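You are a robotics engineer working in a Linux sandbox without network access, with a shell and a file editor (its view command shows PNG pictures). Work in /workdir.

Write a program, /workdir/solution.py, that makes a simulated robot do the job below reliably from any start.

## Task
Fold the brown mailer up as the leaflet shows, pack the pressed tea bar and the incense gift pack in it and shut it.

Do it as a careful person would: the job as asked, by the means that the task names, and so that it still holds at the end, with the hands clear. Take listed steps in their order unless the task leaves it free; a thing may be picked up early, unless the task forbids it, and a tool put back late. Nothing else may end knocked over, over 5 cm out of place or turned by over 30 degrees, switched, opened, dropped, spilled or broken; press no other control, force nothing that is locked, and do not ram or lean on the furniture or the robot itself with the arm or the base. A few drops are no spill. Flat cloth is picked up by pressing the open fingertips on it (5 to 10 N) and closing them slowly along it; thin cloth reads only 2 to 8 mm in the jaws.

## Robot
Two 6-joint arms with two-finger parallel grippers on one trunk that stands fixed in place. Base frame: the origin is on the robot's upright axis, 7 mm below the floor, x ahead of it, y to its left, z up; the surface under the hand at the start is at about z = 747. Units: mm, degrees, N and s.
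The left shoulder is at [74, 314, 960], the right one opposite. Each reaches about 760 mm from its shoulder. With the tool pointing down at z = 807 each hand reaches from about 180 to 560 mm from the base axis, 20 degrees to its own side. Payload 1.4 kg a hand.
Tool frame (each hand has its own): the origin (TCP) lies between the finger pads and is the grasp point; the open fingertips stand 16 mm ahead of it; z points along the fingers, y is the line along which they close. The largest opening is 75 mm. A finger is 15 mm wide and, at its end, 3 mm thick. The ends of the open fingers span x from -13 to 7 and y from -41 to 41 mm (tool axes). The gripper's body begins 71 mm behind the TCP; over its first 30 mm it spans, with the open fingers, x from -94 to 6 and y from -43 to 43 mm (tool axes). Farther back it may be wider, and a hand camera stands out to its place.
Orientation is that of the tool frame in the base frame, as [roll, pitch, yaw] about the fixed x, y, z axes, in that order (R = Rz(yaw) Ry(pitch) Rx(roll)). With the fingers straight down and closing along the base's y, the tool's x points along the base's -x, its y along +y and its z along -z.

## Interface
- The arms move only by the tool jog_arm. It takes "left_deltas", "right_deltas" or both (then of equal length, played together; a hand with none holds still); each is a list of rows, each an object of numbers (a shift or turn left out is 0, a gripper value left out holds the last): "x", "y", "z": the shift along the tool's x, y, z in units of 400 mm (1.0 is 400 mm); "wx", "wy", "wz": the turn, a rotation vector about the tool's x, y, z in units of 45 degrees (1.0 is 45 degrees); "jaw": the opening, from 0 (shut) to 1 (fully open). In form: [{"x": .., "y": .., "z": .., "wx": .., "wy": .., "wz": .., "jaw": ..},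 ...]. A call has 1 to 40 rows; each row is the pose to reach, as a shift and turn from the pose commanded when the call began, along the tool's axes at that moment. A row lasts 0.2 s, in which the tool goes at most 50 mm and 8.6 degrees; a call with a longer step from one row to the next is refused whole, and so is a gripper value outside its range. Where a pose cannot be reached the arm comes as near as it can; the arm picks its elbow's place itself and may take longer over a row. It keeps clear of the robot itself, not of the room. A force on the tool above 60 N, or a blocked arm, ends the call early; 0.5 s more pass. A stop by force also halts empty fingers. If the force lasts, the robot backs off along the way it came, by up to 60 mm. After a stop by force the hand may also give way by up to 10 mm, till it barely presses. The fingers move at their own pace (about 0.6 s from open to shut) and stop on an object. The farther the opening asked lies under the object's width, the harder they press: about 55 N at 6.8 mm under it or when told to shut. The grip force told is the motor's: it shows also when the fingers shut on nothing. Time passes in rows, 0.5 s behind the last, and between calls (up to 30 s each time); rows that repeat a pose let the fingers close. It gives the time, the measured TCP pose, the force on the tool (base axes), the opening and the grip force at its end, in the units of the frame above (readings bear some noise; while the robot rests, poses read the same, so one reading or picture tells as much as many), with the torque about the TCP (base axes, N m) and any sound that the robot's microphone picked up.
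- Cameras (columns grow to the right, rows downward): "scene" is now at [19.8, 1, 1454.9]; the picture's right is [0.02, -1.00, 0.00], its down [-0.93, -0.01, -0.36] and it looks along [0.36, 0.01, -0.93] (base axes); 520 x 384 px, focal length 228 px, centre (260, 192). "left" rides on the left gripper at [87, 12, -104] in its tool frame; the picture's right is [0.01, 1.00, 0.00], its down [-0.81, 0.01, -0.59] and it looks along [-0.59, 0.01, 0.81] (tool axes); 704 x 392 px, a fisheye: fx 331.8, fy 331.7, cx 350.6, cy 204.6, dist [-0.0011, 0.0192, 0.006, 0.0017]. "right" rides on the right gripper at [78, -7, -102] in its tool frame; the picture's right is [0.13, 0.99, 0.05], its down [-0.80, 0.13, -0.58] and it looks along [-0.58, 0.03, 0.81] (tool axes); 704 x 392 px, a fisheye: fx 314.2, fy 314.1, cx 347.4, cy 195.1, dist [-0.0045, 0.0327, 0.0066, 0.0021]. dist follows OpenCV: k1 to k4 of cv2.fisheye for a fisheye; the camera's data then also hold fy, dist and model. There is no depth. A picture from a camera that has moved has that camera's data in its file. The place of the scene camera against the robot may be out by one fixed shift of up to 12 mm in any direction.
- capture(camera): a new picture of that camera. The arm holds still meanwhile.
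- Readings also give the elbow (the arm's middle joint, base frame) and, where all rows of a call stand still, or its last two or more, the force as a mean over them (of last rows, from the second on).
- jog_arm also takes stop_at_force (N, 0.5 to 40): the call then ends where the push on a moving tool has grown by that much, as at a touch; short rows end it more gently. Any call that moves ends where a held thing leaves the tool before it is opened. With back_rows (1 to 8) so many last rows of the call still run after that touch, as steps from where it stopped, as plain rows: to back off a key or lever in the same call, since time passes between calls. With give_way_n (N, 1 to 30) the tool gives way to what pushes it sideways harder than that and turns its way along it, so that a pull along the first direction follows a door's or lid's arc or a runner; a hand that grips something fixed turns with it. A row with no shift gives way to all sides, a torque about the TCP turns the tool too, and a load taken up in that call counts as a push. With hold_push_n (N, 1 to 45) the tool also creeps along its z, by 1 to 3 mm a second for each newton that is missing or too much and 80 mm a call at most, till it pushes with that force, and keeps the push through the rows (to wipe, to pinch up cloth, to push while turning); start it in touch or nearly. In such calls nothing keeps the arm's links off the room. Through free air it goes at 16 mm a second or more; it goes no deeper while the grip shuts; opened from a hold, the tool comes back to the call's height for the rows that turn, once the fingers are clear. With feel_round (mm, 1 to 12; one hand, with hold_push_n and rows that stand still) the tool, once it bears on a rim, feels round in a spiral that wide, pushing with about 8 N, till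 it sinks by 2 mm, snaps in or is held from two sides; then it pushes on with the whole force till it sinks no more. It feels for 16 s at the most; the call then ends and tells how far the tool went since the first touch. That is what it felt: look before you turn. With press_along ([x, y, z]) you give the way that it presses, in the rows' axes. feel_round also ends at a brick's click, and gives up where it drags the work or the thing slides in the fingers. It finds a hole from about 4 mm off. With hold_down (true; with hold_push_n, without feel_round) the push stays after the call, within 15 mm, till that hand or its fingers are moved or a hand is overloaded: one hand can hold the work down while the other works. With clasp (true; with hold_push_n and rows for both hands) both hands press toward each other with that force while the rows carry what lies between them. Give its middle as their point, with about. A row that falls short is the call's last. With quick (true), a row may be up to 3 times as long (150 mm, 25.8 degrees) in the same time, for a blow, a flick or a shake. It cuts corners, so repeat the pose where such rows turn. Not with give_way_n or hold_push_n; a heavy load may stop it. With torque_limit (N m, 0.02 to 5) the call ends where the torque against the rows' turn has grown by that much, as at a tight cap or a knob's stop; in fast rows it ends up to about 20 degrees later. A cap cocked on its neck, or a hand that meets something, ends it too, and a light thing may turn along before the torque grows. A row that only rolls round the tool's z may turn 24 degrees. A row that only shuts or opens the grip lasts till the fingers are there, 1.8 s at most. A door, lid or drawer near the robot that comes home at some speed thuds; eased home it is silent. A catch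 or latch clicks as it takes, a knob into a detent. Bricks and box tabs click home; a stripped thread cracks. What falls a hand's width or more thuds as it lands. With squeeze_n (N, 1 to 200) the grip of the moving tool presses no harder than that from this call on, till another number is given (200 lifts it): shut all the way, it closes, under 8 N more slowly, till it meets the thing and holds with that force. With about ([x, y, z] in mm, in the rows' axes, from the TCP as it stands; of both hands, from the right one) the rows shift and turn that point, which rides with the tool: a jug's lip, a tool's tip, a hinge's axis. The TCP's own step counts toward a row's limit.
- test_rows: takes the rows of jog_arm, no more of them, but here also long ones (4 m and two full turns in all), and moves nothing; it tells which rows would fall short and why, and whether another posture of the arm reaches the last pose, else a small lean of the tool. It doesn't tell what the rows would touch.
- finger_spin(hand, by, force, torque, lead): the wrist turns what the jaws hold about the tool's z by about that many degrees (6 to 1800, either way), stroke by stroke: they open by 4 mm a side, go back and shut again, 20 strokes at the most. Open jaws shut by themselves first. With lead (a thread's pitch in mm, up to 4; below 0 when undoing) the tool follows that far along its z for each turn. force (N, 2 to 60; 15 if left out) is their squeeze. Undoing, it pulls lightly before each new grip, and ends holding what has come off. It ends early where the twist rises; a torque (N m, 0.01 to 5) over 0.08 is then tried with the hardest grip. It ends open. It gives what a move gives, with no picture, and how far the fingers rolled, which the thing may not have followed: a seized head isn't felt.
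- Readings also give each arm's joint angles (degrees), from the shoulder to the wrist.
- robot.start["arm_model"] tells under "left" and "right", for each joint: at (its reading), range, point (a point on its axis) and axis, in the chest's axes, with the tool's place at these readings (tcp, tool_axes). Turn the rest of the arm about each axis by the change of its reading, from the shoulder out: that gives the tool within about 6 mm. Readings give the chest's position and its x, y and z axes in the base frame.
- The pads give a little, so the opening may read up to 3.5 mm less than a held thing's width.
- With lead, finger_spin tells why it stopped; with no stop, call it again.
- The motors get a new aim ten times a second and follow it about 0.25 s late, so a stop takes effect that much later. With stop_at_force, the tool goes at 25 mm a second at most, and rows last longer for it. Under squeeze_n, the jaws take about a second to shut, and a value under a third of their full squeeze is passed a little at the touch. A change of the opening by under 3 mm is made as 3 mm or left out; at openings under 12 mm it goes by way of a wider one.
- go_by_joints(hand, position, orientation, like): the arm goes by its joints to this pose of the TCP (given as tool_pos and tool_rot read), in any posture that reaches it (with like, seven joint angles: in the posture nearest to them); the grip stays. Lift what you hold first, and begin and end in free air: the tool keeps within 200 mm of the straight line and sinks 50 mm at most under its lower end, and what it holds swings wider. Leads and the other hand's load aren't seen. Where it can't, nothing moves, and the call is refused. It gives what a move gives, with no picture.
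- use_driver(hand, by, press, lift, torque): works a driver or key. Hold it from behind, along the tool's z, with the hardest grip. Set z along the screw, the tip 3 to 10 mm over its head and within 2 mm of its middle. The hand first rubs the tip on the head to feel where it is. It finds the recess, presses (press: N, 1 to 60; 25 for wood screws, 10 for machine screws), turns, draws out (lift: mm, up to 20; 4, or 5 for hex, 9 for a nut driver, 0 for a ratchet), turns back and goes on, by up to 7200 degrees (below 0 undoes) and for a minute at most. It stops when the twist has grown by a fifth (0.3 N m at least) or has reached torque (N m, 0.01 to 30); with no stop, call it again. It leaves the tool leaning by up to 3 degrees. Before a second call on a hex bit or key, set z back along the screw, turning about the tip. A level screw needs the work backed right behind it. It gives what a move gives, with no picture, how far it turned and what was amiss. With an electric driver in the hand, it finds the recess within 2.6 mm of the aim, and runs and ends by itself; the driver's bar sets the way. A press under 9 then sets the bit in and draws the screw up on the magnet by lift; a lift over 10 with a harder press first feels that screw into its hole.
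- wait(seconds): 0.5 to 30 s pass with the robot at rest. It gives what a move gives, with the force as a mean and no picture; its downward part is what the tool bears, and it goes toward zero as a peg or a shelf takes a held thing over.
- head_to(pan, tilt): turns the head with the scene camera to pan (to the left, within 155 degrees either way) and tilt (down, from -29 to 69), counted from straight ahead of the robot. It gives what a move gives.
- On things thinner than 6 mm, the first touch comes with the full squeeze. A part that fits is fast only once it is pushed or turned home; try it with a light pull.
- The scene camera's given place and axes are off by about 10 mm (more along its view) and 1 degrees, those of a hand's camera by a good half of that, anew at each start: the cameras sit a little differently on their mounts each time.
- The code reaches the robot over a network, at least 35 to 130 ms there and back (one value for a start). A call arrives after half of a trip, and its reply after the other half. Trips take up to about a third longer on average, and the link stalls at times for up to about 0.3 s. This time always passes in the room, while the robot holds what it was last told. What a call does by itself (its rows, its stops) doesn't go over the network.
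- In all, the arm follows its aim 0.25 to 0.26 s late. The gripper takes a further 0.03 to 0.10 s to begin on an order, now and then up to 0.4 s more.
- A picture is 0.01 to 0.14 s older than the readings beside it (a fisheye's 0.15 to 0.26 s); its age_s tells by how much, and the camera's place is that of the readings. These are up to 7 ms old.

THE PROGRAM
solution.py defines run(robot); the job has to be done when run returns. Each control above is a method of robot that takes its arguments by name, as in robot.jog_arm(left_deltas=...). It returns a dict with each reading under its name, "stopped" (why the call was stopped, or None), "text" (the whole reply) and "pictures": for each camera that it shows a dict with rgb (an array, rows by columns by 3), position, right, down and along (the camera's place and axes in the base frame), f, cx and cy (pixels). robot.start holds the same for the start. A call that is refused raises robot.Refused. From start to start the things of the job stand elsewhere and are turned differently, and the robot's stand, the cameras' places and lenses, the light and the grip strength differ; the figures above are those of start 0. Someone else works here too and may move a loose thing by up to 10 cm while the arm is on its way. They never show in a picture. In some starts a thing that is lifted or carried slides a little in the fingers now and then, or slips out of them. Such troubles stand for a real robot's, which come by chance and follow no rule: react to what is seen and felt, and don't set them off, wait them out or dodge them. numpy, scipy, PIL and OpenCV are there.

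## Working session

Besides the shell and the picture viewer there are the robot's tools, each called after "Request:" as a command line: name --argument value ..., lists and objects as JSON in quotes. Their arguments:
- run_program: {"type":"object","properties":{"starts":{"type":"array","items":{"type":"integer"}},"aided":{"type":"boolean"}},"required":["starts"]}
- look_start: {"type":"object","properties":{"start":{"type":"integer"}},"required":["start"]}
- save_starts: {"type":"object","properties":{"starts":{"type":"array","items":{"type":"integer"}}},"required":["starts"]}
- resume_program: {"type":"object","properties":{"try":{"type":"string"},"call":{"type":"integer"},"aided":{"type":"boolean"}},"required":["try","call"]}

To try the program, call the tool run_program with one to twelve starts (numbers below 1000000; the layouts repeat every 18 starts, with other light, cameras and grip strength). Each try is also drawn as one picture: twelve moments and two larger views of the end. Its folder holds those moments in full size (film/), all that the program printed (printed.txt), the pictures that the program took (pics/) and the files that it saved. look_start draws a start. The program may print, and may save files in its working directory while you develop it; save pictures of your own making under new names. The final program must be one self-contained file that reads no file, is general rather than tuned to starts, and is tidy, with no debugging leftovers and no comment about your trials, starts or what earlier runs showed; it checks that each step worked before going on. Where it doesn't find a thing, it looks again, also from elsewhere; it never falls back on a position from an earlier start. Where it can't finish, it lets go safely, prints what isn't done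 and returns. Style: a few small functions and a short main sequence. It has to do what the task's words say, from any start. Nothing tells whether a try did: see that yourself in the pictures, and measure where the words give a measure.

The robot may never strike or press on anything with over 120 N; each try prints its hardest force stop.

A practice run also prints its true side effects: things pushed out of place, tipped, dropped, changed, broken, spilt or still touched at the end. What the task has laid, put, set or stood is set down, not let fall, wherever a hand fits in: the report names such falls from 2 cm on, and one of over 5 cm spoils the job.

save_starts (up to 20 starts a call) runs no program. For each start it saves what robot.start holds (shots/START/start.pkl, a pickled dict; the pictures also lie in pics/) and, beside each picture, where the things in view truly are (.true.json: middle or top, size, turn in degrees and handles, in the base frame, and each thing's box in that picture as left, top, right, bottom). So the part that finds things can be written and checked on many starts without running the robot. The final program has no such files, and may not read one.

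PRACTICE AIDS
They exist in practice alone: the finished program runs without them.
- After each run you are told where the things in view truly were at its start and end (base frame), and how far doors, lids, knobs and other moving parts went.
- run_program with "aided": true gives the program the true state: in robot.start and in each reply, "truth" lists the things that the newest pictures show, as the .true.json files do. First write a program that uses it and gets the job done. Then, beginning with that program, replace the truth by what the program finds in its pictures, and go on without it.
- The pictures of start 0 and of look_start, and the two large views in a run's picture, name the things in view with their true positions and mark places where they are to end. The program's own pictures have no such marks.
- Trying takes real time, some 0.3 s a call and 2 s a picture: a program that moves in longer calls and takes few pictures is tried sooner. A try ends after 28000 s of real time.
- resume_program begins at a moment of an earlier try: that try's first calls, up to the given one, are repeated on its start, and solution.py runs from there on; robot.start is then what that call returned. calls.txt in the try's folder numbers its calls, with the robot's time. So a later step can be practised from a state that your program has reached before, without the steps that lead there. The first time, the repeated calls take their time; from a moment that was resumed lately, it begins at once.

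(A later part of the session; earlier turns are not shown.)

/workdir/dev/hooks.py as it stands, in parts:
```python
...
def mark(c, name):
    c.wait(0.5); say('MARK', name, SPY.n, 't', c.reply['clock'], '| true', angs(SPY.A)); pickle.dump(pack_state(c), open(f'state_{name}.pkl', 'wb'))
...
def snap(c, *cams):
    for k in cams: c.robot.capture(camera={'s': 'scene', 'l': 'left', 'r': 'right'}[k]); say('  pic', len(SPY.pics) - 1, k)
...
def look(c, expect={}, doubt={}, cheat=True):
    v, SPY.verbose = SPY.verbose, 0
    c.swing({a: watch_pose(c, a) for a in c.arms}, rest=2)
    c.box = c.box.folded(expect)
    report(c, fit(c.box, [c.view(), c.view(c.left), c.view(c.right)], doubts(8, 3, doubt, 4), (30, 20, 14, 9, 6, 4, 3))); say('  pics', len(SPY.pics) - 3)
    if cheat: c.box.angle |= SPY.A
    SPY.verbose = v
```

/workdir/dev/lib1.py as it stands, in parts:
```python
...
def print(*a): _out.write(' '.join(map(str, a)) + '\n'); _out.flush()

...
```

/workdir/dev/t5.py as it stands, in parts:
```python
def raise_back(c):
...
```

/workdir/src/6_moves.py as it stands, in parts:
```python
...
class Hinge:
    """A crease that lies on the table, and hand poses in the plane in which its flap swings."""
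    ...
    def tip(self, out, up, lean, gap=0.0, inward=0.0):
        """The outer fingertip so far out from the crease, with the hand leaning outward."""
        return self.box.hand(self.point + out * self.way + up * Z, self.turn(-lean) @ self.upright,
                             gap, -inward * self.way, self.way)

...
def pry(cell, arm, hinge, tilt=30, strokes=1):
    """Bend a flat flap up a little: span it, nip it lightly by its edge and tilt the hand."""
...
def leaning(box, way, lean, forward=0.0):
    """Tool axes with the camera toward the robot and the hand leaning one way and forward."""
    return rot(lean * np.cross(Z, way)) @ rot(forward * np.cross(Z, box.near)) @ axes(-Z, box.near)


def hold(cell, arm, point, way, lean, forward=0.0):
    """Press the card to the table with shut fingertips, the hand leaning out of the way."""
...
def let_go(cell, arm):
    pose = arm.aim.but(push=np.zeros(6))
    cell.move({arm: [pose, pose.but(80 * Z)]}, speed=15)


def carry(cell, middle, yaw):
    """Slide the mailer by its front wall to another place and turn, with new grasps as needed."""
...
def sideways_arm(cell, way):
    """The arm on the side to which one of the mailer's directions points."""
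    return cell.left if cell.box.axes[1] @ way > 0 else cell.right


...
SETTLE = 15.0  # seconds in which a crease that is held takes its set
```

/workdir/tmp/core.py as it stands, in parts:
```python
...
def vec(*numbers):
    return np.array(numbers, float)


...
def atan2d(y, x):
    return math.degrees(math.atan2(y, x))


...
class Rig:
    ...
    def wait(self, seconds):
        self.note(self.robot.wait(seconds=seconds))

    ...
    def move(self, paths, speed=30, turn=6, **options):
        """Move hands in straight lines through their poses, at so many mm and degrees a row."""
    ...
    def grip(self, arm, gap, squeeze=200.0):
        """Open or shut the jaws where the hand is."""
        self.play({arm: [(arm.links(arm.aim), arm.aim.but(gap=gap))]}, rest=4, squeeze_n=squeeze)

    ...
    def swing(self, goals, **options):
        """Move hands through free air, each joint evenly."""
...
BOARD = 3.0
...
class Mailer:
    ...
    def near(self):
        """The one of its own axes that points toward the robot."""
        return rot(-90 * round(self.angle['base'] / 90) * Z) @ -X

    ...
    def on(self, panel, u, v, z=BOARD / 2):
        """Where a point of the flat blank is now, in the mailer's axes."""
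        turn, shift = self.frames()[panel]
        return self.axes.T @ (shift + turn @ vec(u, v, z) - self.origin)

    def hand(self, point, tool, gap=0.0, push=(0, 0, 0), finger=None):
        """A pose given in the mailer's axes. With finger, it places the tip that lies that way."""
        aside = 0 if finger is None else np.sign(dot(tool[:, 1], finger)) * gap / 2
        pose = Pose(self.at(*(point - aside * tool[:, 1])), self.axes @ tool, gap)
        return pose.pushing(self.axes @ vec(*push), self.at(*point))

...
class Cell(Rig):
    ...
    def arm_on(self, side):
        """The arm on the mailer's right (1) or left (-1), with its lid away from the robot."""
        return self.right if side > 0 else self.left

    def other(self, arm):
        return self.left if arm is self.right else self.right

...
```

```bash
cd /workdir && cat src/6_moves.py dev/hooks.py dev/t7.py
```

```text
# ---------------------------------------------------------------- handling card

class Hinge:
    """A crease that lies on the table, and hand poses in the plane in which its flap swings."""

    def __init__(self, box, panel, along=0.0, camera=None, forward=0.0):
        _, crease, way, outline = PANELS[panel]
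        self.box, self.way = box, vec(*way, 0)
        self.spindle = np.cross(self.way, Z)
        self.point = vec(*crease, BOARD / 2) + along * abs(self.spindle)
        self.length = np.median([d for d in (vec(*outline) - crease) @ way if d > 52])
        camera = self.spindle * np.sign(self.spindle @ box.near) if camera is None else camera
        self.upright = rot(forward * np.cross(Z, camera)) @ axes(-Z, camera)

    def turn(self, angle):
        return rot(angle * self.spindle)

    def tip(self, out, up, lean, gap=0.0, inward=0.0):
        """The outer fingertip so far out from the crease, with the hand leaning outward."""
        return self.box.hand(self.point + out * self.way + up * Z, self.turn(-lean) @ self.upright,
                             gap, -inward * self.way, self.way)

    def behind(self, angle, radius, force=0.0, lean=48.0):
        """Shut fingertips pushing on the flap's outer face."""
        turn = self.turn(angle)
        return self.box.hand(self.point + turn @ (radius * self.way - BOARD * Z),
                             self.turn(-lean) @ self.upright, push=force * turn @ Z)

    def spanning(self, tilt=0.0, gap=75.0, back=5.0, up=0.0, press=0.0, edge=(0, 0)):
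        """One fingertip pressing behind the crease, the other pushing the edge in and up."""
        point = self.point - back * self.way + (BOARD / 2 + up) * Z
        pose = self.box.hand(point, self.turn(tilt - 3.5) @ self.upright, gap, -press * Z, -self.way)
        turn = self.box.axes @ self.turn(tilt)
        return pose.pushing(turn @ (edge[1] * Z - edge[0] * self.way), self.box.at(*point) + gap * turn @ self.way)


def pry(cell, arm, hinge, tilt=30, strokes=1):
    """Bend a flat flap up a little: span it, nip it lightly by its edge and tilt the hand."""
    span, wide = hinge.spanning, hinge.length
    cell.swing({arm: span(back=70 - wide, up=75)})
    cell.move({arm: [span(back=70 - wide, up=up) for up in (15, -1)]}, speed=10)
    for _ in range(strokes):
        cell.move({arm: [span(back=70 - wide, press=26, edge=(0, -4)),
                         span(gap=wide + 8, back=7, press=28, edge=(4, -4))]}, speed=2)
        cell.grip(arm, 0, NIP)
        for stage in ((7, 32, (5, 1)), (15, 32, (5, 2)), (tilt, 32, (0, 3))), ((tilt / 2, 28, (0, 0)),):
            if arm.read.gap > wide - 12:
                cell.move({arm: [span(angle, wide + 6, press=press, edge=edge).but(gap=0)
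                                 for angle, press, edge in stage]}, turn=4, rest=15)
        cell.grip(arm, arm.read.gap + 5)
        cell.move({arm: [arm.aim.but(push=np.zeros(6)), span(back=70 - wide, up=5)]}, speed=6)
    cell.move({arm: span(back=70 - wide, up=75)})


def leaning(box, way, lean, forward=0.0):
    """Tool axes with the camera toward the robot and the hand leaning one way and forward."""
    return rot(lean * np.cross(Z, way)) @ rot(forward * np.cross(Z, box.near)) @ axes(-Z, box.near)


def hold(cell, arm, point, way, lean, forward=0.0):
    """Press the card to the table with shut fingertips, the hand leaning out of the way."""
    box = cell.box
    tool = leaning(box, way, lean, forward)
    cell.swing({arm: box.hand(point + 80 * Z, tool)})
    cell.move({arm: [box.hand(point + 12 * Z, tool), box.hand(point - Z, tool)]}, speed=12)
    cell.move({arm: box.hand(point, tool, push=-22 * Z)})


def let_go(cell, arm):
    pose = arm.aim.but(push=np.zeros(6))
    cell.move({arm: [pose, pose.but(80 * Z)]}, speed=15)


def carry(cell, middle, yaw):
    """Slide the mailer by its front wall to another place and turn, with new grasps as needed."""
    def grasp(box, along, side, gap=0, up=2):
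        slant = 0.42 * gap * cosd(box.angle['front'])
        return box.hand(vec(along, -55 - slant, 18 + up), axes(-Z, side * X), gap)

    def reach(arm, along, side):
        for count, box in enumerate(stages):
            over_lid = box.angle['back'] > 20 and unit(arm.shoulder - box.origin) @ box.axes[:, 1] > -0.2
            if over_lid or room(cell, arm, grasp(box, along, side, 60)) < 4:
                return count - abs(along) / 100
        return len(stages) - abs(along) / 100

    for _ in range(6):
        box = cell.box
        start, turn = box.at(*MIDDLE)[:2], wrap(yaw - box.angle['base'])
        if abs(turn) < 4 and norm(start - middle) < 12:
            return
        stages = [box.placed(place, yaw - turn) for place in np.linspace(start, middle, 4)]
        stages += [box.placed(middle, angle) for angle in np.linspace(yaw - turn, yaw, 2 + int(abs(turn) / 8))]
        arm, *where = max(itertools.product(cell.arms, (-70, -25, 25, 70), (1, -1)), key=lambda o: reach(*o))
        stages = stages[:math.ceil(reach(arm, *where))]
        if len(stages) < 2:
            break
        cell.park(cell.other(arm))
        cell.swing({arm: grasp(box, *where, 70, 65)})
        cell.move({arm: [grasp(box, *where, 70, 0), grasp(box, *where, 0, 0)]}, speed=8, rest=3)
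        if arm.read.gap > 1:
            cell.move({arm: [grasp(stage, *where) for stage in stages]}, speed=12, turn=4)
            box = cell.box = stages[-1]
        cell.move({arm: [grasp(box, *where, *end) for end in ((0, 0), (60, 0), (60, 65))]}, speed=10)
        look(cell)
    raise Trouble('the mailer cannot be brought to the work place')


def room(cell, arm, *poses):
    """How much the poses leave to the joints' limits, the table and the robot's cross beam."""
    corners = np.vstack([part for pose in poses for part in hand_parts(pose)[2:]])
    return min(arm.margin(*poses), corners[:, 2].min() - cell.box.origin[2] - 8, corners[:, 0].min() - 168)


def raise_front(cell):
    box = cell.box
    options = [(arm, Hinge(box, 'front', along, side * X))
               for arm, along, side in itertools.product(cell.arms, (-30, 30, -65, 65), (1, -1))]
    arm, hinge = max(options, key=lambda o: min(room(cell, o[0], o[1].spanning(gap=40), o[1].spanning(32)), 15))
    say('pry', arm.name, hinge.point, hinge.upright[:, 0])  #DEV
    pry(cell, arm, hinge, 30 + np.clip(arm.margin(hinge.spanning(32)), -6, 4), 2)

    def holding(arm):
        aside = -arm.side * box.axes[1]
        return (aside * 60).clip(-vec(45, 10, 0), vec(45, 20, 0)) + BOARD * Z, aside, 45

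    def worth(arm, hinge):
        apart = (hinge.point - holding(arm)[0]) @ box.axes[1] * arm.side
        return min(room(cell, arm, hinge.tip(60, 0, 5, 75), hinge.tip(-25, 34, 8, 35)), 8) + min(apart, 70) / 3
    arm, hinge = max(options, key=lambda option: worth(*option))
    say('push', arm.name, hinge.point, hinge.upright[:, 0])  #DEV
    cell.park(cell.other(arm))
    cell.swing({arm: hinge.tip(66, 75, 4, 75)})
    hold(cell, cell.other(arm), *holding(arm))
    cell.move({arm: hinge.tip(66, 1, 4, 75)}, speed=10)
    cell.move({arm: [hinge.tip(*stage) for stage in
                     ((56, 1, 8, 70, 4), (50, 15, 8, 45, 5), (32, 28, 8, 35, 4), (3, 38, 8, 35, 5), (-14, 36, 8, 35, 6))]},
              speed=5)
    cell.wait(SETTLE)
    cell.move({arm: [hinge.tip(40, 35, 8, 60), hinge.tip(40, 90, 8, 60)]}, speed=10)
    let_go(cell, cell.other(arm))


def sideways_arm(cell, way):
    """The arm on the side to which one of the mailer's directions points."""
    return cell.left if cell.box.axes[1] @ way > 0 else cell.right


def overfold_wall(cell, wall):
    """Fold the front or back wall far past upright, so that it springs back to standing."""
    box = cell.box
    hinge = Hinge(box, wall, 25 * box.near[0])
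    arm = sideways_arm(cell, hinge.way)
    spot, lean = (30, 50) if wall == 'front' else (-8, 28)
    hold(cell, cell.other(arm), vec(hinge.point[0], spot, BOARD), -hinge.way, lean)
    rest = box.angle[wall]
    if rest < 20:
        cell.swing({arm: hinge.tip(228, 70, 48)})
        cell.move({arm: [hinge.tip(224, 2, 48), hinge.tip(205, 2, 48)]}, speed=8)
        for stage in ((15, 202, 0, 52), (30, 195, 1, 70), (40, 150, 1, 72), (50, 110, 2, 72), (70, 52, 3, 66)):
            cell.move({arm: hinge.behind(*stage)}, speed=12)
    else:
        cell.swing({arm: hinge.tip(75, 70, 55)})
        cell.move({arm: [hinge.tip(70, 30, 55), hinge.behind(rest, 45, 0, 55)]}, speed=12)
    for angle in (90, 105, 120, 138):
        cell.move({arm: hinge.behind(angle, 46, angle / 20, 55)}, speed=8)
    cell.insist(arm)
    cell.wait(SETTLE)
    cell.move({arm: [hinge.behind(110, 46, 3, 55), hinge.behind(80, 46, 0, 55), hinge.tip(90, 50, 60)]}, speed=10)
    let_go(cell, cell.other(arm))


def fold_ear(cell, name, side):
    box, arm, ear = cell.box, cell.arm_on(side), (name, side)
    end = 1 if name == 'back ear' else -1

    def behind(angle, radius=36, off=0, up=0):
        folded = box.folded({ear: angle})
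        tool = leaning(box, side * X, 45, (30 if end > 0 else 12) * np.clip(angle / 100, 0, 1))
        point, inner = (folded.on(ear, side * (95 + radius), end * 82, z) for z in (0, 1))
        reach = abs((inner - point) @ tool) @ (6, 2.5, 0) + off
        return box.hand(point - reach * (inner - point) + up * Z, tool, push=(inner - point) * angle / 60 * (off == 0))
    rest = box.angle[ear]
    cell.swing({arm: behind(rest, 85, 22, 30)})
    cell.move({arm: behind(rest, 36, 22)}, speed=12)
    for angle in (30, 60, 90, 115, 135):
        cell.move({arm: behind(angle)}, speed=8)
    cell.wait(SETTLE)
    cell.move({arm: [behind(110), behind(80, 36, 3), behind(90, 45, 70, 10)]}, speed=10)


def roll_side(cell, side):
    box, arm = cell.box, cell.arm_on(side)
    hinge = Hinge(box, ('outer', side), -20, forward=12)

    def astride(u, z, gap, lean=0):
        return box.hand(vec(side * u, -20, z), leaning(box, side * X, lean, 12), gap, finger=-side * X)
    cell.move({arm: hinge.tip(138, 50, 48)})
    cell.move({arm: [hinge.tip(134, 3, 48), hinge.tip(111, 3, 48)]}, speed=8)
    for stage in ((15, 108, 0, 52), (35, 102, 1, 60), (55, 90, 1, 60), (80, 90, 2, 48)):
        cell.move({arm: hinge.behind(*stage)}, speed=12)
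    for stage in ((85, 100, 20, 30), (62, 88, 50, 15), (52, 64, 62), (56, 42, 56), (66, 28, 40), (80, 20, 22), (88, 18, 10)):
        cell.move({arm: astride(*stage)}, speed=6)
        if stage[1] in (64, 18): snap(cell, arm.name[0])  #DEV
    cell.grip(arm, 0, 20)
    cell.wait(3)
    cell.move({arm: [astride(75, 18, 40), astride(75, 110, 40)]}, speed=10)


NIP = 14.0  # the light squeeze that lifts a flap by its edge
SETTLE = 15.0  # seconds in which a crease that is held takes its set
# ---------------------------------------------------------------- DEV HOOKS
import pickle, base64, zlib, traceback, time, builtins, sys, types
np.set_printoptions(precision=1, suppress=True, linewidth=200)
_out = open('out.txt', 'w')
def say(*a): _out.write(' '.join('%.1f' % x if isinstance(x, float) else str(x) for x in a) + '\n'); _out.flush()
TN = {'front wall': 'front', 'back wall': 'back', 'lid': 'lid', 'tuck flap': 'tuck'}
for _s, _k in (('left', -1), ('right', 1)):
    for _a, _b in (('front ear', 'front ear'), ('back ear', 'back ear'), ('outer wall', 'outer'), ('wall top', 'top'), ('inner wall', 'inner'), ('lid wing', 'wing')): TN[_s + ' ' + _a] = (_b, _k)
def sn(n): return {'front': 'F', 'back': 'B', 'lid': 'Lid', 'tuck': 'Tk', 'base': 'yaw'}[n] if isinstance(n, str) else 'LR'[n[1] > 0] + ''.join(w[0] for w in n[0].split())
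def angs(a): return ' '.join('%s=%.0f' % (sn(n), a[n]) for n in NAMES if n in a and abs(a[n]) > 1.5)
class Spy:
    def __init__(s, robot):
        s.r = robot; s.n = 0; s.start = robot.start; s.Refused = robot.Refused; s.T = {}; s.A = {}; s.pics = []; s.c = None; s.verbose = 0; s.shown = {}; s.take(robot.start)
    def take(s, r):
        new = {}
        for t in r.get('truth', []):
            s.T[t['name']] = t
            if 'now' in t: new[TN[t['name'][13:]]] = t['now']
        s.A |= new
        m = s.T.get('brown mailer')
        if m: new['M'] = (int(m['centre'][0]), int(m['centre'][1]), int(m['centre'][2]), int(m['yaw']), m['tilt'])
        ch = {k: v for k, v in new.items() if (v != s.shown.get(k) if k == 'M' else abs(v - s.shown.get(k, 0)) > .7)}
        if s.verbose: s.shown |= ch
        return ' '.join('M%s' % (v,) if k == 'M' else '%s=%.0f' % (sn(k), v) for k, v in ch.items())
    def __getattr__(s, name):
        def call(**kw):
            r = getattr(s.r, name)(**kw); s.n += 1; tr = s.take(r)
            if name == 'capture': s.pics.append((s.n, kw['camera'], r['pictures'][kw['camera']]))
            ex = [l for l in r['text'].split('\n') if not l.startswith(('left_', 'right_', 'left joints', 'right joints', 'chest', 'head', 'clock', 'stops so'))] if name != 'capture' else []
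            if ex or s.verbose and (name != 'capture' or tr):
                o = []
                if s.c and s.c.box and name == 'jog_arm':
                    s.c.note(r); b = s.c.box
                    for a in s.c.arms:
                        if a.name + '_deltas' in kw: o.append('%s%s F%s g%.1f/%.0f' % (a.name[0], (a.pose.p - b.origin) @ b.axes, (np.array(r[a.name + '_force']) @ b.axes).round().astype(int), a.read.gap, r[a.name+'_gripper_force']))
                say(s.n, *o, '|', tr, *ex)
            return r
        return call
FITS = []
_fit = fit
def fit(mailer, views, doubt, *a):
    before = (mailer.origin.copy(), dict(mailer.angle)); vs = [(v.lens, v.eye, v.axes, v.pivot, v.doubt, np.packbits(v.hidden), v.raw) for v in views]
    r = _fit(mailer, views, doubt, *a)
    FITS.append(dict(n=SPY.n, before=before, after=(mailer.origin.copy(), dict(mailer.angle)), views=vs, poses=[(v.eye, v.axes) for v in views], doubt=doubt, args=a, truth=dict(SPY.A), T=SPY.T.get('brown mailer'), result=r))
    return r
_vi = View.__init__
def _init(s, p): _vi(s, p); s.raw = p['rgb']
View.__init__ = _init
def pack_state(c):
    P = lambda p: None if p is None else (p.p, p.R, p.gap, p.push)
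    d = {k: v for k, v in c.__dict__.items() if k not in ('robot', 'left', 'right', 'arms', 'reply', 'box', 'surveys')}
    return dict(d=d, box=c.box and (c.box.origin, c.box.angle), surveys=[(p, [(a.name, q, w, P(s)) for a, q, w, s in S]) for p, S in c.surveys], A=SPY.A, T=SPY.T,
                arms=[(a.errors, a.way, a.mount, P(a.aim), P(a.command), a.adrift) for a in c.arms], n=SPY.n)
def mark(c, name):
    c.wait(0.5); say('MARK', name, SPY.n, 't', c.reply['clock'], '| true', angs(SPY.A)); pickle.dump(pack_state(c), open(f'state_{name}.pkl', 'wb'))
def restore(c):
    s = pickle.loads(zlib.decompress(base64.b64decode(STATE))); c.__dict__ |= s['d']; SPY.n += s['n']; SPY.A = s['A'] | SPY.A; SPY.T = s['T'] | SPY.T
    c.box = Mailer(s['box'][0], 0); c.box.angle = s['box'][1]
    c.surveys = [(p, [(getattr(c, a), q, w, Pose(*x)) for a, q, w, x in S]) for p, S in s['surveys']]
    for a, (e, w, m, aim, cmd, ad) in zip(c.arms, s['arms']): a.errors, a.way, a.mount, a.aim, a.command, a.adrift = e, w, m, Pose(*aim), Pose(*cmd), ad
def snap(c, *cams):
    for k in cams: c.robot.capture(camera={'s': 'scene', 'l': 'left', 'r': 'right'}[k]); say('  pic', len(SPY.pics) - 1, k)
def run(robot):
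    global SPY
    SPY = Spy(robot); c = SPY.c = Cell(SPY)
    try:
        if STATE: restore(c)
        trial(c)
    except Exception: say(traceback.format_exc())
    finally:
        say('END', SPY.n, '| true', angs(SPY.A)); pickle.dump((SPY.pics, FITS), open('log.pkl', 'wb'))
def watch_pose(c, arm):
    return Pose(vec(340, 270 * arm.side, c.box.origin[2] + 150), rot(-15 * arm.side * X) @ axes(-Z, vec(-.3, arm.side, 0)))
def report(c, r=None):
    m = SPY.T['brown mailer']; b = c.box
    say('  fit', r and r[0], 'origin', b.origin, 'err', b.origin[:2] - m['centre'][:2], '%.1f' % wrap(b.angle['base'] - m['yaw']), '|', angs(b.angle), '| true', angs(SPY.A))
def look(c, expect={}, doubt={}, cheat=True):
    v, SPY.verbose = SPY.verbose, 0
    c.swing({a: watch_pose(c, a) for a in c.arms}, rest=2)
    c.box = c.box.folded(expect)
    report(c, fit(c.box, [c.view(), c.view(c.left), c.view(c.right)], doubts(8, 3, doubt, 4), (30, 20, 14, 9, 6, 4, 3))); say('  pics', len(SPY.pics) - 3)
    if cheat: c.box.angle |= SPY.A
    SPY.verbose = v
def do_side(c,side):
    arm=c.arm_on(side)
    SPY.verbose=0
    pry(c,arm,Hinge(c.box,('inner',side),-22,forward=10),30)
    hold(c,c.other(arm),vec(-35*side,-28,3),-side*X,20,6)
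    SPY.verbose=1
    fold_ear(c,'back ear',side); fold_ear(c,'front ear',side); snap(c,arm.name[0],'s')
    mark(c,'ears%d'%side)
    roll_side(c,side); snap(c,arm.name[0])
    let_go(c,c.other(arm))
    look(c,{(n,side):88 for n in ('front ear','back ear','outer','top','inner')},{})
    mark(c,'side%d'%side)
def trial(c):
    do_side(c,1)
```

```bash
cd /workdir && ./o 70; ls runs/029_start17 runs/029_start17/pics runs/029_start17/film; cat m.py; ls start0/pics pics tmp
```

```text
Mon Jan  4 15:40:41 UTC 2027
/workdir/runs/029_start17
181 r[180.7  94.2  40.3] F[ 0 -3  0] g0.0/45 | F=82 Lfe=-1 B=60 Ri=12 M(407, 5, 735, -90, 0)
182 r[128.   90.5  10.4] F[ 0 -1  2] g0.0/45 | Rfe=-1
183 r[131.1  57.3  28.4] F[ 1  4 -2] g0.0/44 | Rbe=28 B=65
184 r[120.   44.   37.9] F[ 0  2 -2] g0.0/44 | Rbe=55
185 r[98.9 34.3 42.9] F[ 0  3 -2] g0.0/45 | Rbe=91
186 r[81.1 36.9 41.9] F[ 2 -1  2] g0.0/45 | Rbe=116 B=60
187 r[71.2 47.7 41.1] F[ 1 -1  1] g0.0/45 | Rbe=132 B=53 Lid=-1
188 | 
189 r[173.3  26.   56.3] F[ 0  2 -2] g0.0/44 | Rbe=79
190 r[180.5 -87.7  55. ] F[ 0  0 -1] g0.0/45 | 
191 r[128.3 -92.3  23. ] F[1 0 2] g0.0/45 | 
192 r[131.6 -50.   28.9] F[ 0 -3  1] g0.0/44 | Rfe=27 F=91
193 r[116.3 -37.4  30.6] F[ 1  0 -2] g0.0/45 | Rfe=49
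194 r[ 99.5 -26.4  32.7] F[1 2 0] g0.0/44 | Rfe=85 F=88
195 r[ 84.4 -27.3  33.2] F[ 1  1 -2] g0.0/44 | Rfe=115 F=76
196 r[ 72.  -35.3  32.4] F[ 0  2 -1] g0.0/44 | Rfe=139 F=71
197 | 
198 r[171.6 -10.4  44.8] F[ 0  0 -1] g0.0/44 | Rfe=83
  pic 0 r
  pic 1 s
201 | 
MARK ears1 201 t 502.2 | true F=71 B=52 Tk=10 Rfe=83 Rbe=79 Ri=12
202 r[236.5 -20.3  49.7] F[-1 -2  1] g0.0/44 | 
203 r[215.4 -22.8   1.8] F[5 0 0] g0.0/44 | Rt=1
204 r[209.9 -20.7  22. ] F[ 1  0 -2] g0.0/44 | Ri=17 Rt=6 Ro=5
205 r[181.1 -20.8  55.3] F[ 2  1 -1] g0.0/44 | Ri=22 Rt=10 Ro=23
206 r[152.1 -19.7  73.3] F[ 2  1 -1] g0.0/45 | Ri=19 Rt=7 Ro=48
207 r[113.5 -19.6  93.6] F[ 1  1 -3] g0.0/44 | Ro=74
208 r[ 97.3 -19.8  94.2] F[ 0  0 -1] g19.9/0 | Ri=18 Rt=6 Rfe=89 Ro=89 Rbe=89
209 r[ 84.9 -18.3  86.1] F[ 3 -1  3] g49.9/0 | Ri=30 Rt=15 Rfe=109 Ro=96 Rbe=100
210 r[ 78.8 -18.2  69.8] F[ 2 -3  4] g61.7/0 | Rt=34 Ri=46 Rfe=108 Rbe=102
  pic 2 r
212 r[ 79.  -17.5  58.9] F[ 1 -2  9] g55.7/0 | Rt=23 Ri=74 Rbe=101
213 r[ 73.2 -17.7  54.8] F[ 2 -3 17] g40.3/0 | Rt=16 Ri=85 Rfe=106 Ro=96 Rbe=99
214 r[ 82.1 -17.7  57.4] F[ 2 -5 25] g25.2/17 | Rt=6 Ri=104 Rfe=92 Ro=91 Rbe=91
215 r[ 84.1 -18.3  59. ] F[ 4 -4 27] g18.2/48 | Rt=4 Ri=108 Rfe=90 Rbe=90
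  pic 3 r
217 r[ 84.2 -18.1  58.5] F[ 3 -3 24] g18.0/17 | Rt=9 Ri=107 Rfe=91 B=54
218 | Rt=10 Ri=108 B=55
219 r[ 93.1 -21.6 110. ] F[ 2 -1 -1] g39.6/0 | Ri=63 Rt=15 Rfe=83 Ro=52 Rbe=79
  pic 4 r
221 l[-31.2 -27.3  83.3] F[ 1  1 -1] g0.0/41 | 
  fit 714 origin [400.2   2.5 730.7] err [-6.8 -2.5] 0.1 | yaw=-90 F=71 B=57 Tk=10 Rfe=88 Rbe=87 Ro=54 Rt=88 Ri=88 | true F=71 B=56 Tk=10 Rfe=83 Rbe=79 Ro=52 Rt=15 Ri=63
  pics 5
226 | 
MARK side1 226 t 541.8 | true F=71 B=56 Tk=10 Rfe=83 Rbe=79 Ro=52 Rt=15 Ri=63
END 226 | true F=71 B=56 Tk=10 Rfe=83 Rbe=79 Ro=52 Rt=15 Ri=63
runs/029_start17:
calls.txt
film
film.png
log.pkl
out.txt
pics
printed.txt
solution.py
state_ears1.pkl
state_side1.pkl

runs/029_start17/film:
00_220s.png
01_259s.png
02_273s.png
03_306s.png
04_343s.png
05_363s.png
06_405s.png
07_427s.png
08_475s.png
09_501s.png
10_530s.png
11_542s.png

runs/029_start17/pics:
243_right.json
243_right.png
244_scene.json
244_scene.png
255_right.json
255_right.png
260_right.json
260_right.png
265_right.json
265_right.png
268_scene.json
268_scene.png
269_left.json
269_left.png
270_right.json
270_right.png
import sys,glob,pickle,cv2,numpy as np,os
# montage of logged pictures: m.py [run] [indices] [cols] [scale]
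if os.path.exists('tmp/a.png'): os.remove('tmp/a.png')
d=sorted(glob.glob('runs/*'),key=os.path.getmtime)[-1] if sys.argv[1]=='-' else glob.glob('runs/%s*'%sys.argv[1])[0]
L=pickle.load(open(d+'/log.pkl','rb'))[0]
idx=eval(sys.argv[2]) if len(sys.argv)>2 and sys.argv[2]!='-' else range(len(L))
cols=int(sys.argv[3]) if len(sys.argv)>3 else 2
sc=float(sys.argv[4]) if len(sys.argv)>4 else 1
ims=[]
for i in idx:
    if i>=len(L): continue
    n,c,p=L[i];a=p['rgb'][:,:,::-1]
    a=cv2.resize(a[90:247,119:401],(704,392),interpolation=cv2.INTER_CUBIC) if c=='scene' else a[::-1,::-1].copy()
    a=cv2.resize(a,None,fx=sc,fy=sc,interpolation=cv2.INTER_AREA if sc<1 else cv2.INTER_CUBIC)
    cv2.putText(a,f'{i} {c} #{n}',(5,20),0,.6,(0,255,255),2);ims.append(a)
while len(ims)%cols: ims.append(ims[0]*0)
cv2.imwrite('tmp/a.png',np.vstack([np.hstack(ims[i:i+cols]) for i in range(0,len(ims),cols)]))
print(d,len(L))
pics:

start0/pics:
000_left.json
000_left.png
000_right.json
000_right.png
000_scene.json
000_scene.png

tmp:
a.png
all0.png
all1.png
all15.pkl
avg.npy
b.png
cams.pkl
core.py
heads.pkl
id.py
k.py
log.pkl
mounts.pkl
out.txt
r1.py
v1.py
v10.py
v2.py
v3.py
v4.py
v5.py
v6.py
v7.py
v8.py
v9.py
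w1.py
w2.py
```

```bash
cd /workdir && python3 m.py - - 2 0.9; cat tmp/r1.py dev/geo.py; python3 - <<'E'
import json,glob
f=sorted(glob.glob('shots/17/pics/*scene.true.json'))[0]
for t in json.load(open(f)) if isinstance(json.load(open(f)),list) else json.load(open(f)).values(): print(t)
E
```

```text
runs/029_start17 8
import sys; sys.path.insert(0,'dev')
from geo import *
import core,types
core.say=print
class Dry(Cell):
    def __init__(s,box):
        s.left,s.right=s.arms=(L,R); s.box=box; s.log=[]
        for a in s.arms: a.aim=a.read=s.rest_pose(a)
    def play(s,tracks,**k):
        for row in zip(*tracks.values()):
            P={a:a.aim for a in s.arms}
            for a,(q,aim) in zip(tracks,row): a.aim=aim; P[a]=a.nominal(q).but(gap=aim.gap)
            s.log.append((min(a.margin(a.aim) for a in s.arms),min(beam_clear(P[a]) for a in tracks),apart(*P.values()) if norm(P[L].p-P[R].p)<330 else 200))
    def wait(s,t): pass
if __name__=='__main__':
  for k in range(18):
    m=truth(k).get('brown mailer')
    c=Dry(Mailer(vec(*m['centre'])-1.5*Z,m['yaw'])); print(k,end=' '); raise_front(c); print('    ',np.min(c.log,0))
import sys,json,glob,pickle
sys.path.insert(0,'/workdir/tmp')
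from core import *
np.set_printoptions(precision=1,suppress=True,linewidth=200)
L,R=Arm('left',1),Arm('right',-1)
def truth(k):
    T={}
    for f in glob.glob(f'/workdir/shots/{k}/pics/*.true.json'):
        for t in json.load(open(f))['things']: T[t['name']]=t
    return T
def cloud(pose):
    out=[]
    for part in hand_parts(pose):
        for s in np.linspace(0,.5,6): out.append((part[:,None]*s+part[None]*(1-s)).reshape(-1,3))
    return np.vstack(out)
def beam_clear(pose):
    P=cloud(pose); d=np.maximum(np.maximum(vec(0,-420,830)-P,P-vec(170,420,890)),0); return norm(d).min()
def apart(a,b):
    from scipy.spatial import cKDTree
    return cKDTree(cloud(a)).query(cloud(b))[0].min()
0.0
[{'name': 'brown mailer', 'centre': [395.0, 37.0, 735.0], 'size': [196.0, 108.0, 3.0], 'yaw': -88.0, 'tilt': 0, 'foot_top_z': [733.0, 736.0], 'box': [222, 205, 276, 233]}, {'name': 'pressed tea bar', 'centre': [402.0, 321.0, 743.0], 'size': [87.0, 44.0, 18.0], 'yaw': -76.0, 'tilt': 0, 'foot_top_z': [733.0, 752.0], 'box': [161, 207, 186, 224]}, {'name': 'brown mailer inside', 'top': [399.0, 37.0, 736.0], 'size': [152.0, 81.0], 'yaw': -88.0}, {'name': 'incense gift pack', 'centre': [464.0, -356.0, 742.0], 'size': [112.0, 35.0, 18.0], 'yaw': -45.0, 'tilt': 0, 'foot_top_z': [733.0, 751.0], 'box': [337, 190, 362, 214]}, {'name': 'brown mailer right inner wall', 'centre': [402.0, -156.0, 735.0], 'handles': [[403.0, -177.0, 735.0]], 'moves': 'turns', 'axis': [-1.0, -0.04, 0.0], 'pivot': [401.0, -127.0, 735.0], 'now': 0.0, 'shut_open': [90.0, 0.0], 'box': [291, 205, 310, 230]}, {'name': 'brown mailer left outer wall', 'centre': [391.0, 165.0, 735.0], 'moves': 'turns', 'axis': [1.0, 0.04, 0.0], 'pivot': [392.0, 135.0, 735.0], 'now': -0.0, 'shut_open': [90.0, 0.0], 'box': [205, 206, 224, 234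]}, {'name': 'brown mailer right wall top', 'centre': [401.0, -124.0, 735.0], 'moves': 'turns', 'axis': [-1.0, -0.04, 0.0], 'pivot': [401.0, -120.0, 735.0], 'now': 0.0, 'shut_open': [90.0, 0.0], 'box': [289, 205, 294, 230]}, {'name': 'brown mailer left wall top', 'centre': [390.0, 198.0, 735.0], 'moves': 'turns', 'axis': [1.0, 0.04, 0.0], 'pivot': [390.0, 194.0, 735.0], 'now': 0.0, 'shut_open': [90.0, 0.0], 'box': [204, 208, 208, 233]}, {'name': 'brown mailer left front ear', 'centre': [309.0, 153.0, 735.0], 'handles': [[312.0, 171.0, 735.0]], 'moves': 'turns', 'axis': [1.0, 0.04, 0.0], 'pivot': [308.0, 129.0, 735.0], 'now': -0.0, 'shut_open': [90.0, 0.0], 'box': [208, 233, 223, 248]}, {'name': 'brown mailer right outer wall', 'centre': [400.0, -91.0, 735.0], 'moves': 'turns', 'axis': [-1.0, -0.04, 0.0], 'pivot': [399.0, -61.0, 735.0], 'now': -0.0, 'shut_open': [90.0, 0.0], 'box': [274, 204, 293, 231]}, {'name': 'brown mailer left inner wall', 'centre': [388.0, 230.0, 735.0], 'handles': [[388.0, 251.0, 735.0]], 'moves': 'turns', 'axis': [1.0, 0.04, 0.0], 'pivot': [390.0, 201.0, 735.0], 'now': 0.0, 'shut_open': [90.0, 0.0], 'box': [188, 208, 206, 233]}, {'name': 'brown mailer right front ear', 'centre': [317.0, -84.0, 735.0], 'handles': [[322.0, -103.0, 735.0]], 'moves': 'turns', 'axis': [-1.0, -0.04, 0.0], 'pivot': [314.0, -61.0, 735.0], 'now': -0.0, 'shut_open': [90.0, 0.0], 'box': [275, 231, 290, 246]}, {'name': 'brown mailer left back ear', 'centre': [473.0, 158.0, 735.0], 'handles': [[469.0, 177.0, 735.0]], 'moves': 'turns', 'axis': [1.0, 0.04, 0.0], 'pivot': [476.0, 135.0, 735.0], 'now': 0.0, 'shut_open': [90.0, 0.0], 'box': [212, 194, 225, 206]}, {'name': 'brown mailer right back ear', 'centre': [482.0, -79.0, 735.0], 'handles': [[478.0, -97.0, 735.0]], 'moves': 'turns',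 'axis': [-1.0, -0.04, 0.0], 'pivot': [483.0, -55.0, 735.0], 'now': 0.0, 'shut_open': [90.0, 0.0], 'box': [272, 193, 286, 204]}, {'name': 'brown mailer front wall', 'centre': [312.0, 34.0, 735.0], 'moves': 'turns', 'axis': [-0.04, 1.0, 0.0], 'pivot': [341.0, 35.0, 735.0], 'now': 0.0, 'shut_open': [90.0, 0.0], 'box': [222, 231, 277, 249]}, {'name': 'brown mailer back wall', 'centre': [479.0, 40.0, 735.0], 'moves': 'turns', 'axis': [0.04, -1.0, 0.0], 'pivot': [449.0, 39.0, 735.0], 'now': -0.0, 'shut_open': [90.0, 0.0], 'box': [225, 192, 273, 206]}]
```

View /workdir/tmp/a.png

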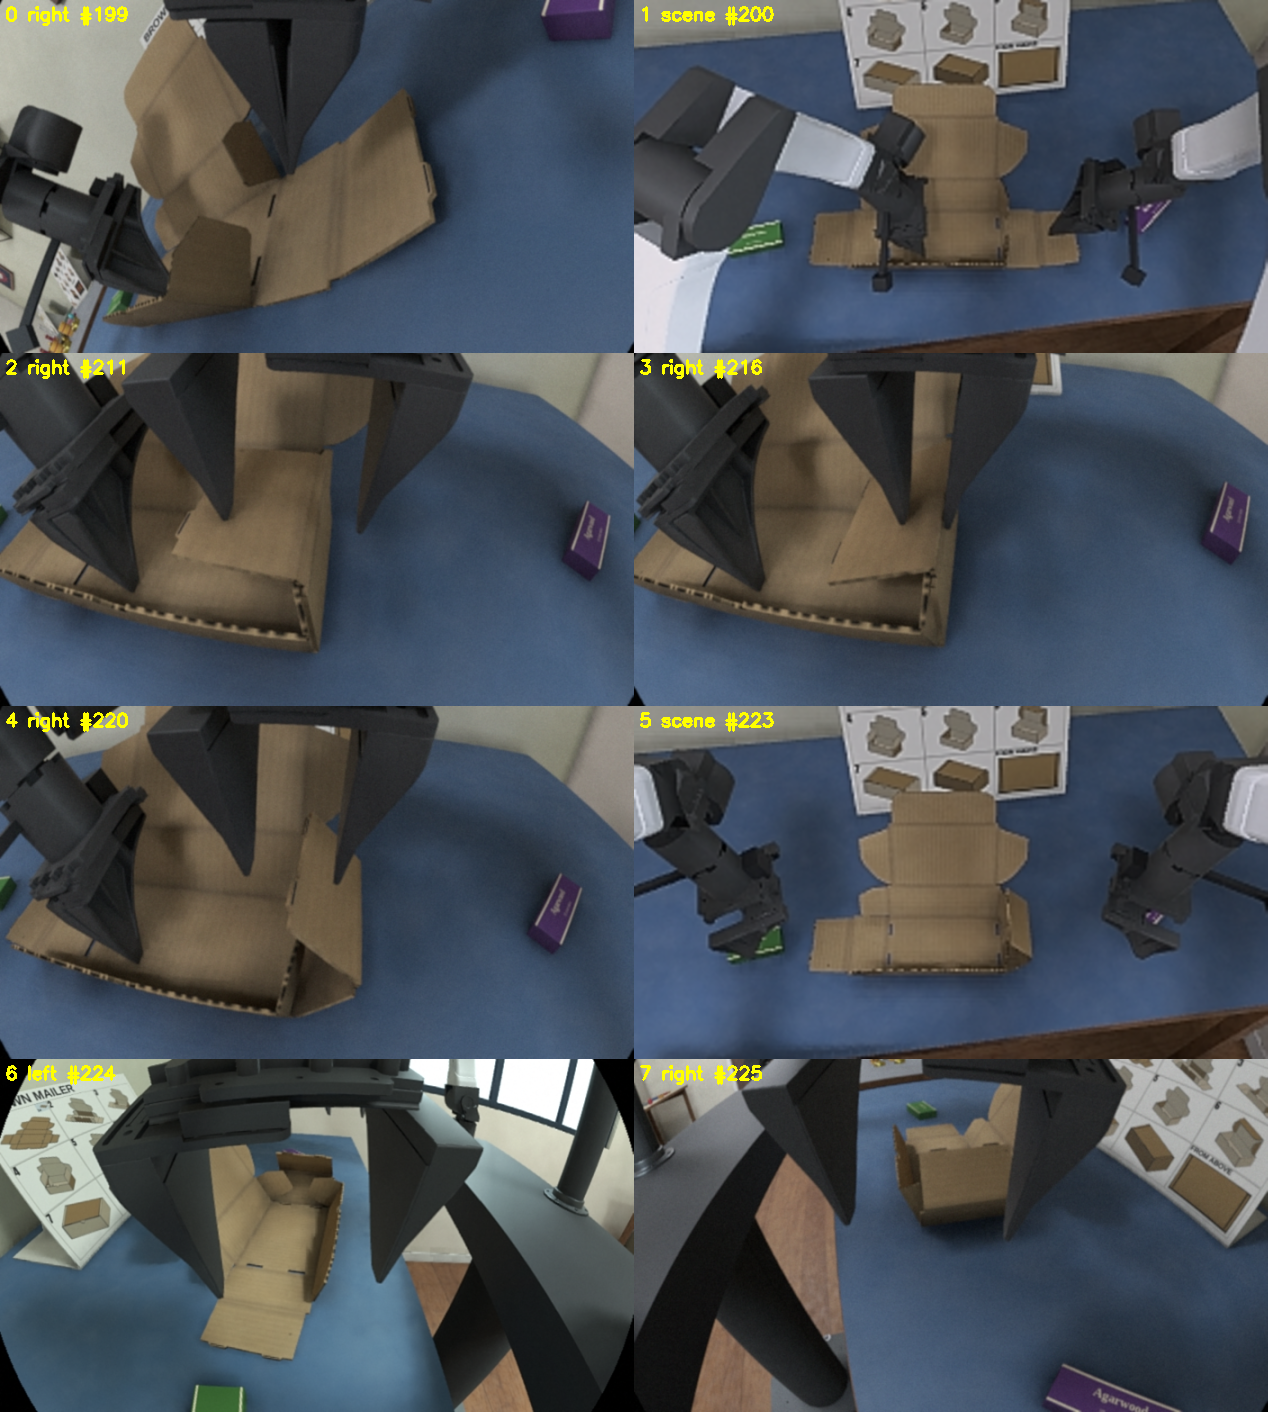

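```bash
cd /workdir && python3 - <<'E'
s=open('src/6_moves.py').read()
a=s.index('def overfold_wall'); b=s.index('NIP = 14.0')
new='''def raise_back(cell):
    """Lift the lid by its tuck flap and push the back wall up after it."""
    box = cell.box
    hinge = Hinge(box, 'back', 25 * box.near[0])
    arm = sideways_arm(cell, hinge.way)
    pry(cell, arm, Hinge(box, 'tuck', 25 * box.near[0]), 28)
    hold(cell, cell.other(arm), vec(hinge.point[0], -8, BOARD), -Y, 28)
    cell.swing({arm: hinge.tip(228, 70, 48)})
    cell.move({arm: [hinge.tip(224, 2, 48), hinge.tip(205, 2, 48)]}, speed=8)
    cell.move({arm: [hinge.behind(*stage) for stage in (
        (15, 202, 0, 52), (30, 195, 1, 70), (40, 150, 1, 72), (50, 110, 2, 72), (70, 52, 3, 66),
        (90, 46, 4, 66), (112, 46, 5, 66), (90, 46, 3, 66), (55, 46, 0, 70))]}, speed=12)
    let_go(cell, cell.other(arm))


def set_walls(cell):
    """Fold the front and back walls far past upright together, so that they spring back to standing."""
    hinges = [Hinge(cell.box, wall, 25 * cell.box.near[0]) for wall in ('front', 'back')]
    hinges = {sideways_arm(cell, hinge.way): hinge for hinge in hinges}
    arm, front = next(iter(hinges.items()))
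    cell.move({arm: [front.tip(60, 85, 60), front.tip(60, 35, 66)]})
    for angle in (60, 80, 100, 120, 132, 140):
        cell.move({arm: hinge.behind(angle, 44, (angle - 60) / 10.5, 68) for arm, hinge in hinges.items()}, speed=8)
    cell.wait(SETTLE)
    snap(cell, 's')  #DEV
    cell.move({arm: [hinge.behind(110, 44, 3, 68), hinge.behind(80, 44, 0, 68), hinge.tip(90, 50, 66)]
               for arm, hinge in hinges.items()}, speed=10)


def fold_ear(cell, name, side):
    box, arm, ear = cell.box, cell.arm_on(side), (name, side)
    end = 1 if name == 'back ear' else -1

    def behind(angle, height, radius=38, off=0):
        folded = box.folded({ear: angle})
        tool = leaning(box, side * X, 45, (30 if end > 0 else 12) * np.clip(angle / 100, 0, 1))
        point, inner = (folded.on(ear, side * (95 + radius), end * (54 + height), z) for z in (0, 1))
        reach = abs((inner - point) @ tool) @ (6, 2.5, 0) + off
        return box.hand(point - reach * (inner - point), tool, push=(inner - point) * angle / 60 * (off == 0))
    rest = box.angle[ear]
    cell.swing({arm: behind(rest, 58, 85, 22)})
    cell.move({arm: behind(rest, 26, off=22)}, speed=12)
    for stage in ((30, 26), (60, 26), (90, 22), (115, 16), (135, 10)):
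        cell.move({arm: behind(*stage)}, speed=8)
    cell.wait(SETTLE)
    cell.move({arm: [behind(110, 8), behind(80, 7, off=3), behind(90, 35, 45, 70)]}, speed=10)


def roll_side(cell, side):
    box, arm = cell.box, cell.arm_on(side)
    hinge = Hinge(box, ('outer', side), -20, forward=12)

    def astride(inner, outer):
        """One fingertip on either side of the wall, each at its (u, z)."""
        out, down = np.subtract(outer, inner) * (1, -1)
        return box.hand(vec(side * inner[0], -20, inner[1]), leaning(box, side * X, atan2d(down, out), 12),
                        math.hypot(out, down), finger=-side * X)
    cell.move({arm: hinge.tip(138, 50, 48)})
    cell.move({arm: [hinge.tip(134, 3, 48), hinge.tip(111, 3, 48)]}, speed=8)
    cell.move({arm: [hinge.behind(*stage) for stage in
                     ((15, 108, 0, 52), (35, 102, 1, 60), (55, 95, 1, 60), (80, 95, 2, 48))]}, speed=12)
    for stage in (((88, 100), (112, 75)), ((66, 88), (114, 45)), ((56, 68), (102, 40)), ((58, 48), (101, 34)),
                  ((68, 32), (101, 27)), ((80, 22), (101, 22))):
        cell.move({arm: astride(*stage)}, speed=6)
        if stage[0][1] in (68, 22): snap(cell, arm.name[0])  #DEV
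    cell.move({arm: astride((88, 20), (102, 20))}, speed=6)
    cell.grip(arm, 0, 20)
    cell.wait(3)
    snap(cell, arm.name[0])  #DEV
    cell.move({arm: [astride((75, z), (115, z)) for z in (20, 110)]}, speed=10)


'''
open('src/6_moves.py','w').write(s[:a]+new+s[b:])
E
cat dev/t5.py dev/t6.py
cat > dev/t8.py <<'E'
def do_side(c,side):
    arm=c.arm_on(side)
    SPY.verbose=0
    pry(c,arm,Hinge(c.box,('inner',side),-22,forward=10),30)
    hold(c,c.other(arm),vec(-35*side,-28,3),-side*X,20,12)
    SPY.verbose=1
    fold_ear(c,'back ear',side); fold_ear(c,'front ear',side); snap(c,arm.name[0])
    mark(c,'ears%d'%side)
    roll_side(c,side); snap(c,arm.name[0])
    let_go(c,c.other(arm))
    look(c,{(n,side):88 for n in ('front ear','back ear','outer','top','inner')},{})
    mark(c,'side%d'%side)
def trial(c):
    raise_back(c)
    SPY.verbose=1
    set_walls(c)
    SPY.verbose=0
    look(c,{'front':82,'back':82,'tuck':10},{'front':8,'back':8})
    mark(c,'back')
    carry(c,vec(442,0),-90)
    mark(c,'away')
    assert SPY.A['back']>72
    do_side(c,1)
E
```

```text
def raise_back(c):
    box=c.box; lid=c.left if box.axes[1,1]>0 else c.right; front=c.right if lid is c.left else c.left
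    pry(c,lid,Hinge(box,'tuck'),40)
    hold(c,front,vec(0,-8,3),-Y,32)
    h=Hinge(box,'back')
    c.swing({lid:h.behind(12,245,58)})
    c.move({lid:[h.behind(1.6,232,58),h.behind(1.6,204,58)]},speed=8); snap(c,lid.name[0])
    for a,r in ((15,202),(30,198),(45,192),(52,150),(62,130),(75,52),(90,48),(105,48),(118,48)):
        c.move({lid:h.behind(a,r,58)},speed=12)
    snap(c,'s'); c.wait(10)
    c.move({lid:[h.behind(90,48,58),h.behind(60,52,58),h.behind(25,130,58)]},speed=12)
    let_go(c,front)
    return lid,front
def trial(c):
    SPY.verbose=1
    raise_front(c); assert SPY.A['front']>45
    look(c,{'front':68},{'front':15})
    carry(c,vec(385,0),0)
    mark(c,'side')
    raise_back(c)
    look(c,{'back':68,'tuck':15},{'back':15,'lid':10,'tuck':10})
    mark(c,'back')
def trial(c):
    SPY.verbose=1
    overfold_wall(c,'front'); look(c,{'front':84},{'front':10})
    SPY.verbose=0
    pry(c,c.left,Hinge(c.box,'tuck'),28)
    SPY.verbose=1
    overfold_wall(c,'back')
    look(c,{'back':84,'tuck':15},{'back':15,'lid':15,'tuck':10})
    mark(c,'back')
    carry(c,vec(440,0),-90)
    mark(c,'away')
```

```bash
cd /workdir && ./mk t8 027 side
```

```text
resume 027_start17 91
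```

Request:
resume_program --try "027_start17" --call 91 --aided true

```text
start 17: the program ran to its end; ended at 401 s after 71 calls; force stops 0; side effects: none; picture: runs/030_start17/film.png
truly, at the start (base frame, mm): brown mailer middle [395.0, 37.0, 735.0], turned -88.0 degrees; pressed tea bar middle [402.0, 321.0, 743.0], turned -76.0 degrees; brown mailer inside top [399.0, 37.0, 736.0], turned -88.0 degrees; incense gift pack middle [464.0, -356.0, 742.0], turned -45.0 degrees; brown mailer right inner wall middle [402.0, -156.0, 735.0], turned to 0.0 degrees (shut 90.0, open 0.0); brown mailer left outer wall middle [391.0, 165.0, 735.0], turned to -0.0 degrees (shut 90.0, open 0.0); brown mailer right wall top middle [401.0, -124.0, 735.0], turned to 0.0 degrees (shut 90.0, open 0.0); brown mailer left wall top middle [390.0, 198.0, 735.0], turned to 0.0 degrees (shut 90.0, open 0.0); brown mailer left front ear middle [309.0, 153.0, 735.0], turned to -0.0 degrees (shut 90.0, open 0.0); brown mailer right outer wall middle [400.0, -91.0, 735.0], turned to -0.0 degrees (shut 90.0, open 0.0); brown mailer left inner wall middle [388.0, 230.0, 735.0], turned to 0.0 degrees (shut 90.0, open 0.0); brown mailer right front ear middle [317.0, -84.0, 735.0], turned to -0.0 degrees (shut 90.0, open 0.0); brown mailer left back ear middle [473.0, 158.0, 735.0], turned to 0.0 degrees (shut 90.0, open 0.0); brown mailer right back ear middle [482.0, -79.0, 735.0], turned to 0.0 degrees (shut 90.0, open 0.0); brown mailer front wall middle [312.0, 34.0, 735.0], turned to 0.0 degrees (shut 90.0, open 0.0); brown mailer back wall middle [479.0, 40.0, 735.0], turned to -0.0 degrees (shut 90.0, open 0.0)
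truly, at the end (base frame, mm): brown mailer middle [413.0, 3.0, 735.0], turned -90.0 degrees; pressed tea bar middle [402.0, 321.0, 743.0], turned -76.0 degrees; brown mailer inside top [417.0, 3.0, 736.0], turned -90.0 degrees; incense gift pack middle [464.0, -356.0, 742.0], turned -45.0 degrees; brown mailer right inner wall middle [413.0, -190.0, 735.0], turned to 0.1 degrees (shut 90.0, open 0.0); brown mailer left inner wall middle [413.0, 196.0, 735.0], turned to -0.0 degrees (shut 90.0, open 0.0); brown mailer left front ear middle [348.0, 122.0, 761.0], turned to 0.0 degrees (shut 90.0, open 0.0); brown mailer right front ear middle [348.0, -115.0, 761.0], turned to 0.0 degrees (shut 90.0, open 0.0); brown mailer left wall top middle [413.0, 164.0, 735.0], turned to -0.0 degrees (shut 90.0, open 0.0); brown mailer right wall top middle [413.0, -158.0, 735.0], turned to 0.2 degrees (shut 90.0, open 0.0); brown mailer left outer wall middle [413.0, 131.0, 735.0], turned to 0.2 degrees (shut 90.0, open 0.0); brown mailer right outer wall middle [413.0, -125.0, 735.0], turned to 0.0 degrees (shut 90.0, open 0.0); brown mailer left back ear middle [489.0, 122.0, 753.0], turned to 0.6 degrees (shut 90.0, open 0.0); brown mailer right back ear middle [489.0, -115.0, 753.0], turned to 0.0 degrees (shut 90.0, open 0.0); brown mailer left lid wing middle [554.0, 112.0, 805.0], turned to 0.5 degrees (shut 90.0, open 0.0); brown mailer right lid wing middle [555.0, -105.0, 805.0], turned to 0.0 degrees (shut 90.0, open 0.0)
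truly, parts that move: brown mailer right inner wall turns from 90 (shut) to 0 (open) degrees: 0 at the start, 0 to 0.2 on the way, 0.1 at the end; brown mailer left outer wall turns from 90 (shut) to 0 (open) degrees: -0 at the start, -0.3 to 0.3 on the way, 0.2 at the end; brown mailer right wall top turns from 90 (shut) to 0 (open) degrees: 0 at the start, 0 to 0.2 on the way, 0.2 at the end; brown mailer left wall top turns from 90 (shut) to 0 (open) degrees: 0 at the start, 0 to 0 on the way, -0 at the end; brown mailer left front ear turns from 90 (shut) to 0 (open) degrees: -0 at the start, -0 to -0 on the way, 0 at the end; brown mailer right outer wall turns from 90 (shut) to 0 (open) degrees: -0 at the start, -0 to 0.6 on the way, 0 at the end; brown mailer left inner wall turns from 90 (shut) to 0 (open) degrees: 0 at the start, 0 to 0 on the way, -0 at the end; brown mailer right front ear turns from 90 (shut) to 0 (open) degrees: -0 at the start, -0 to -0 on the way, 0 at the end
```

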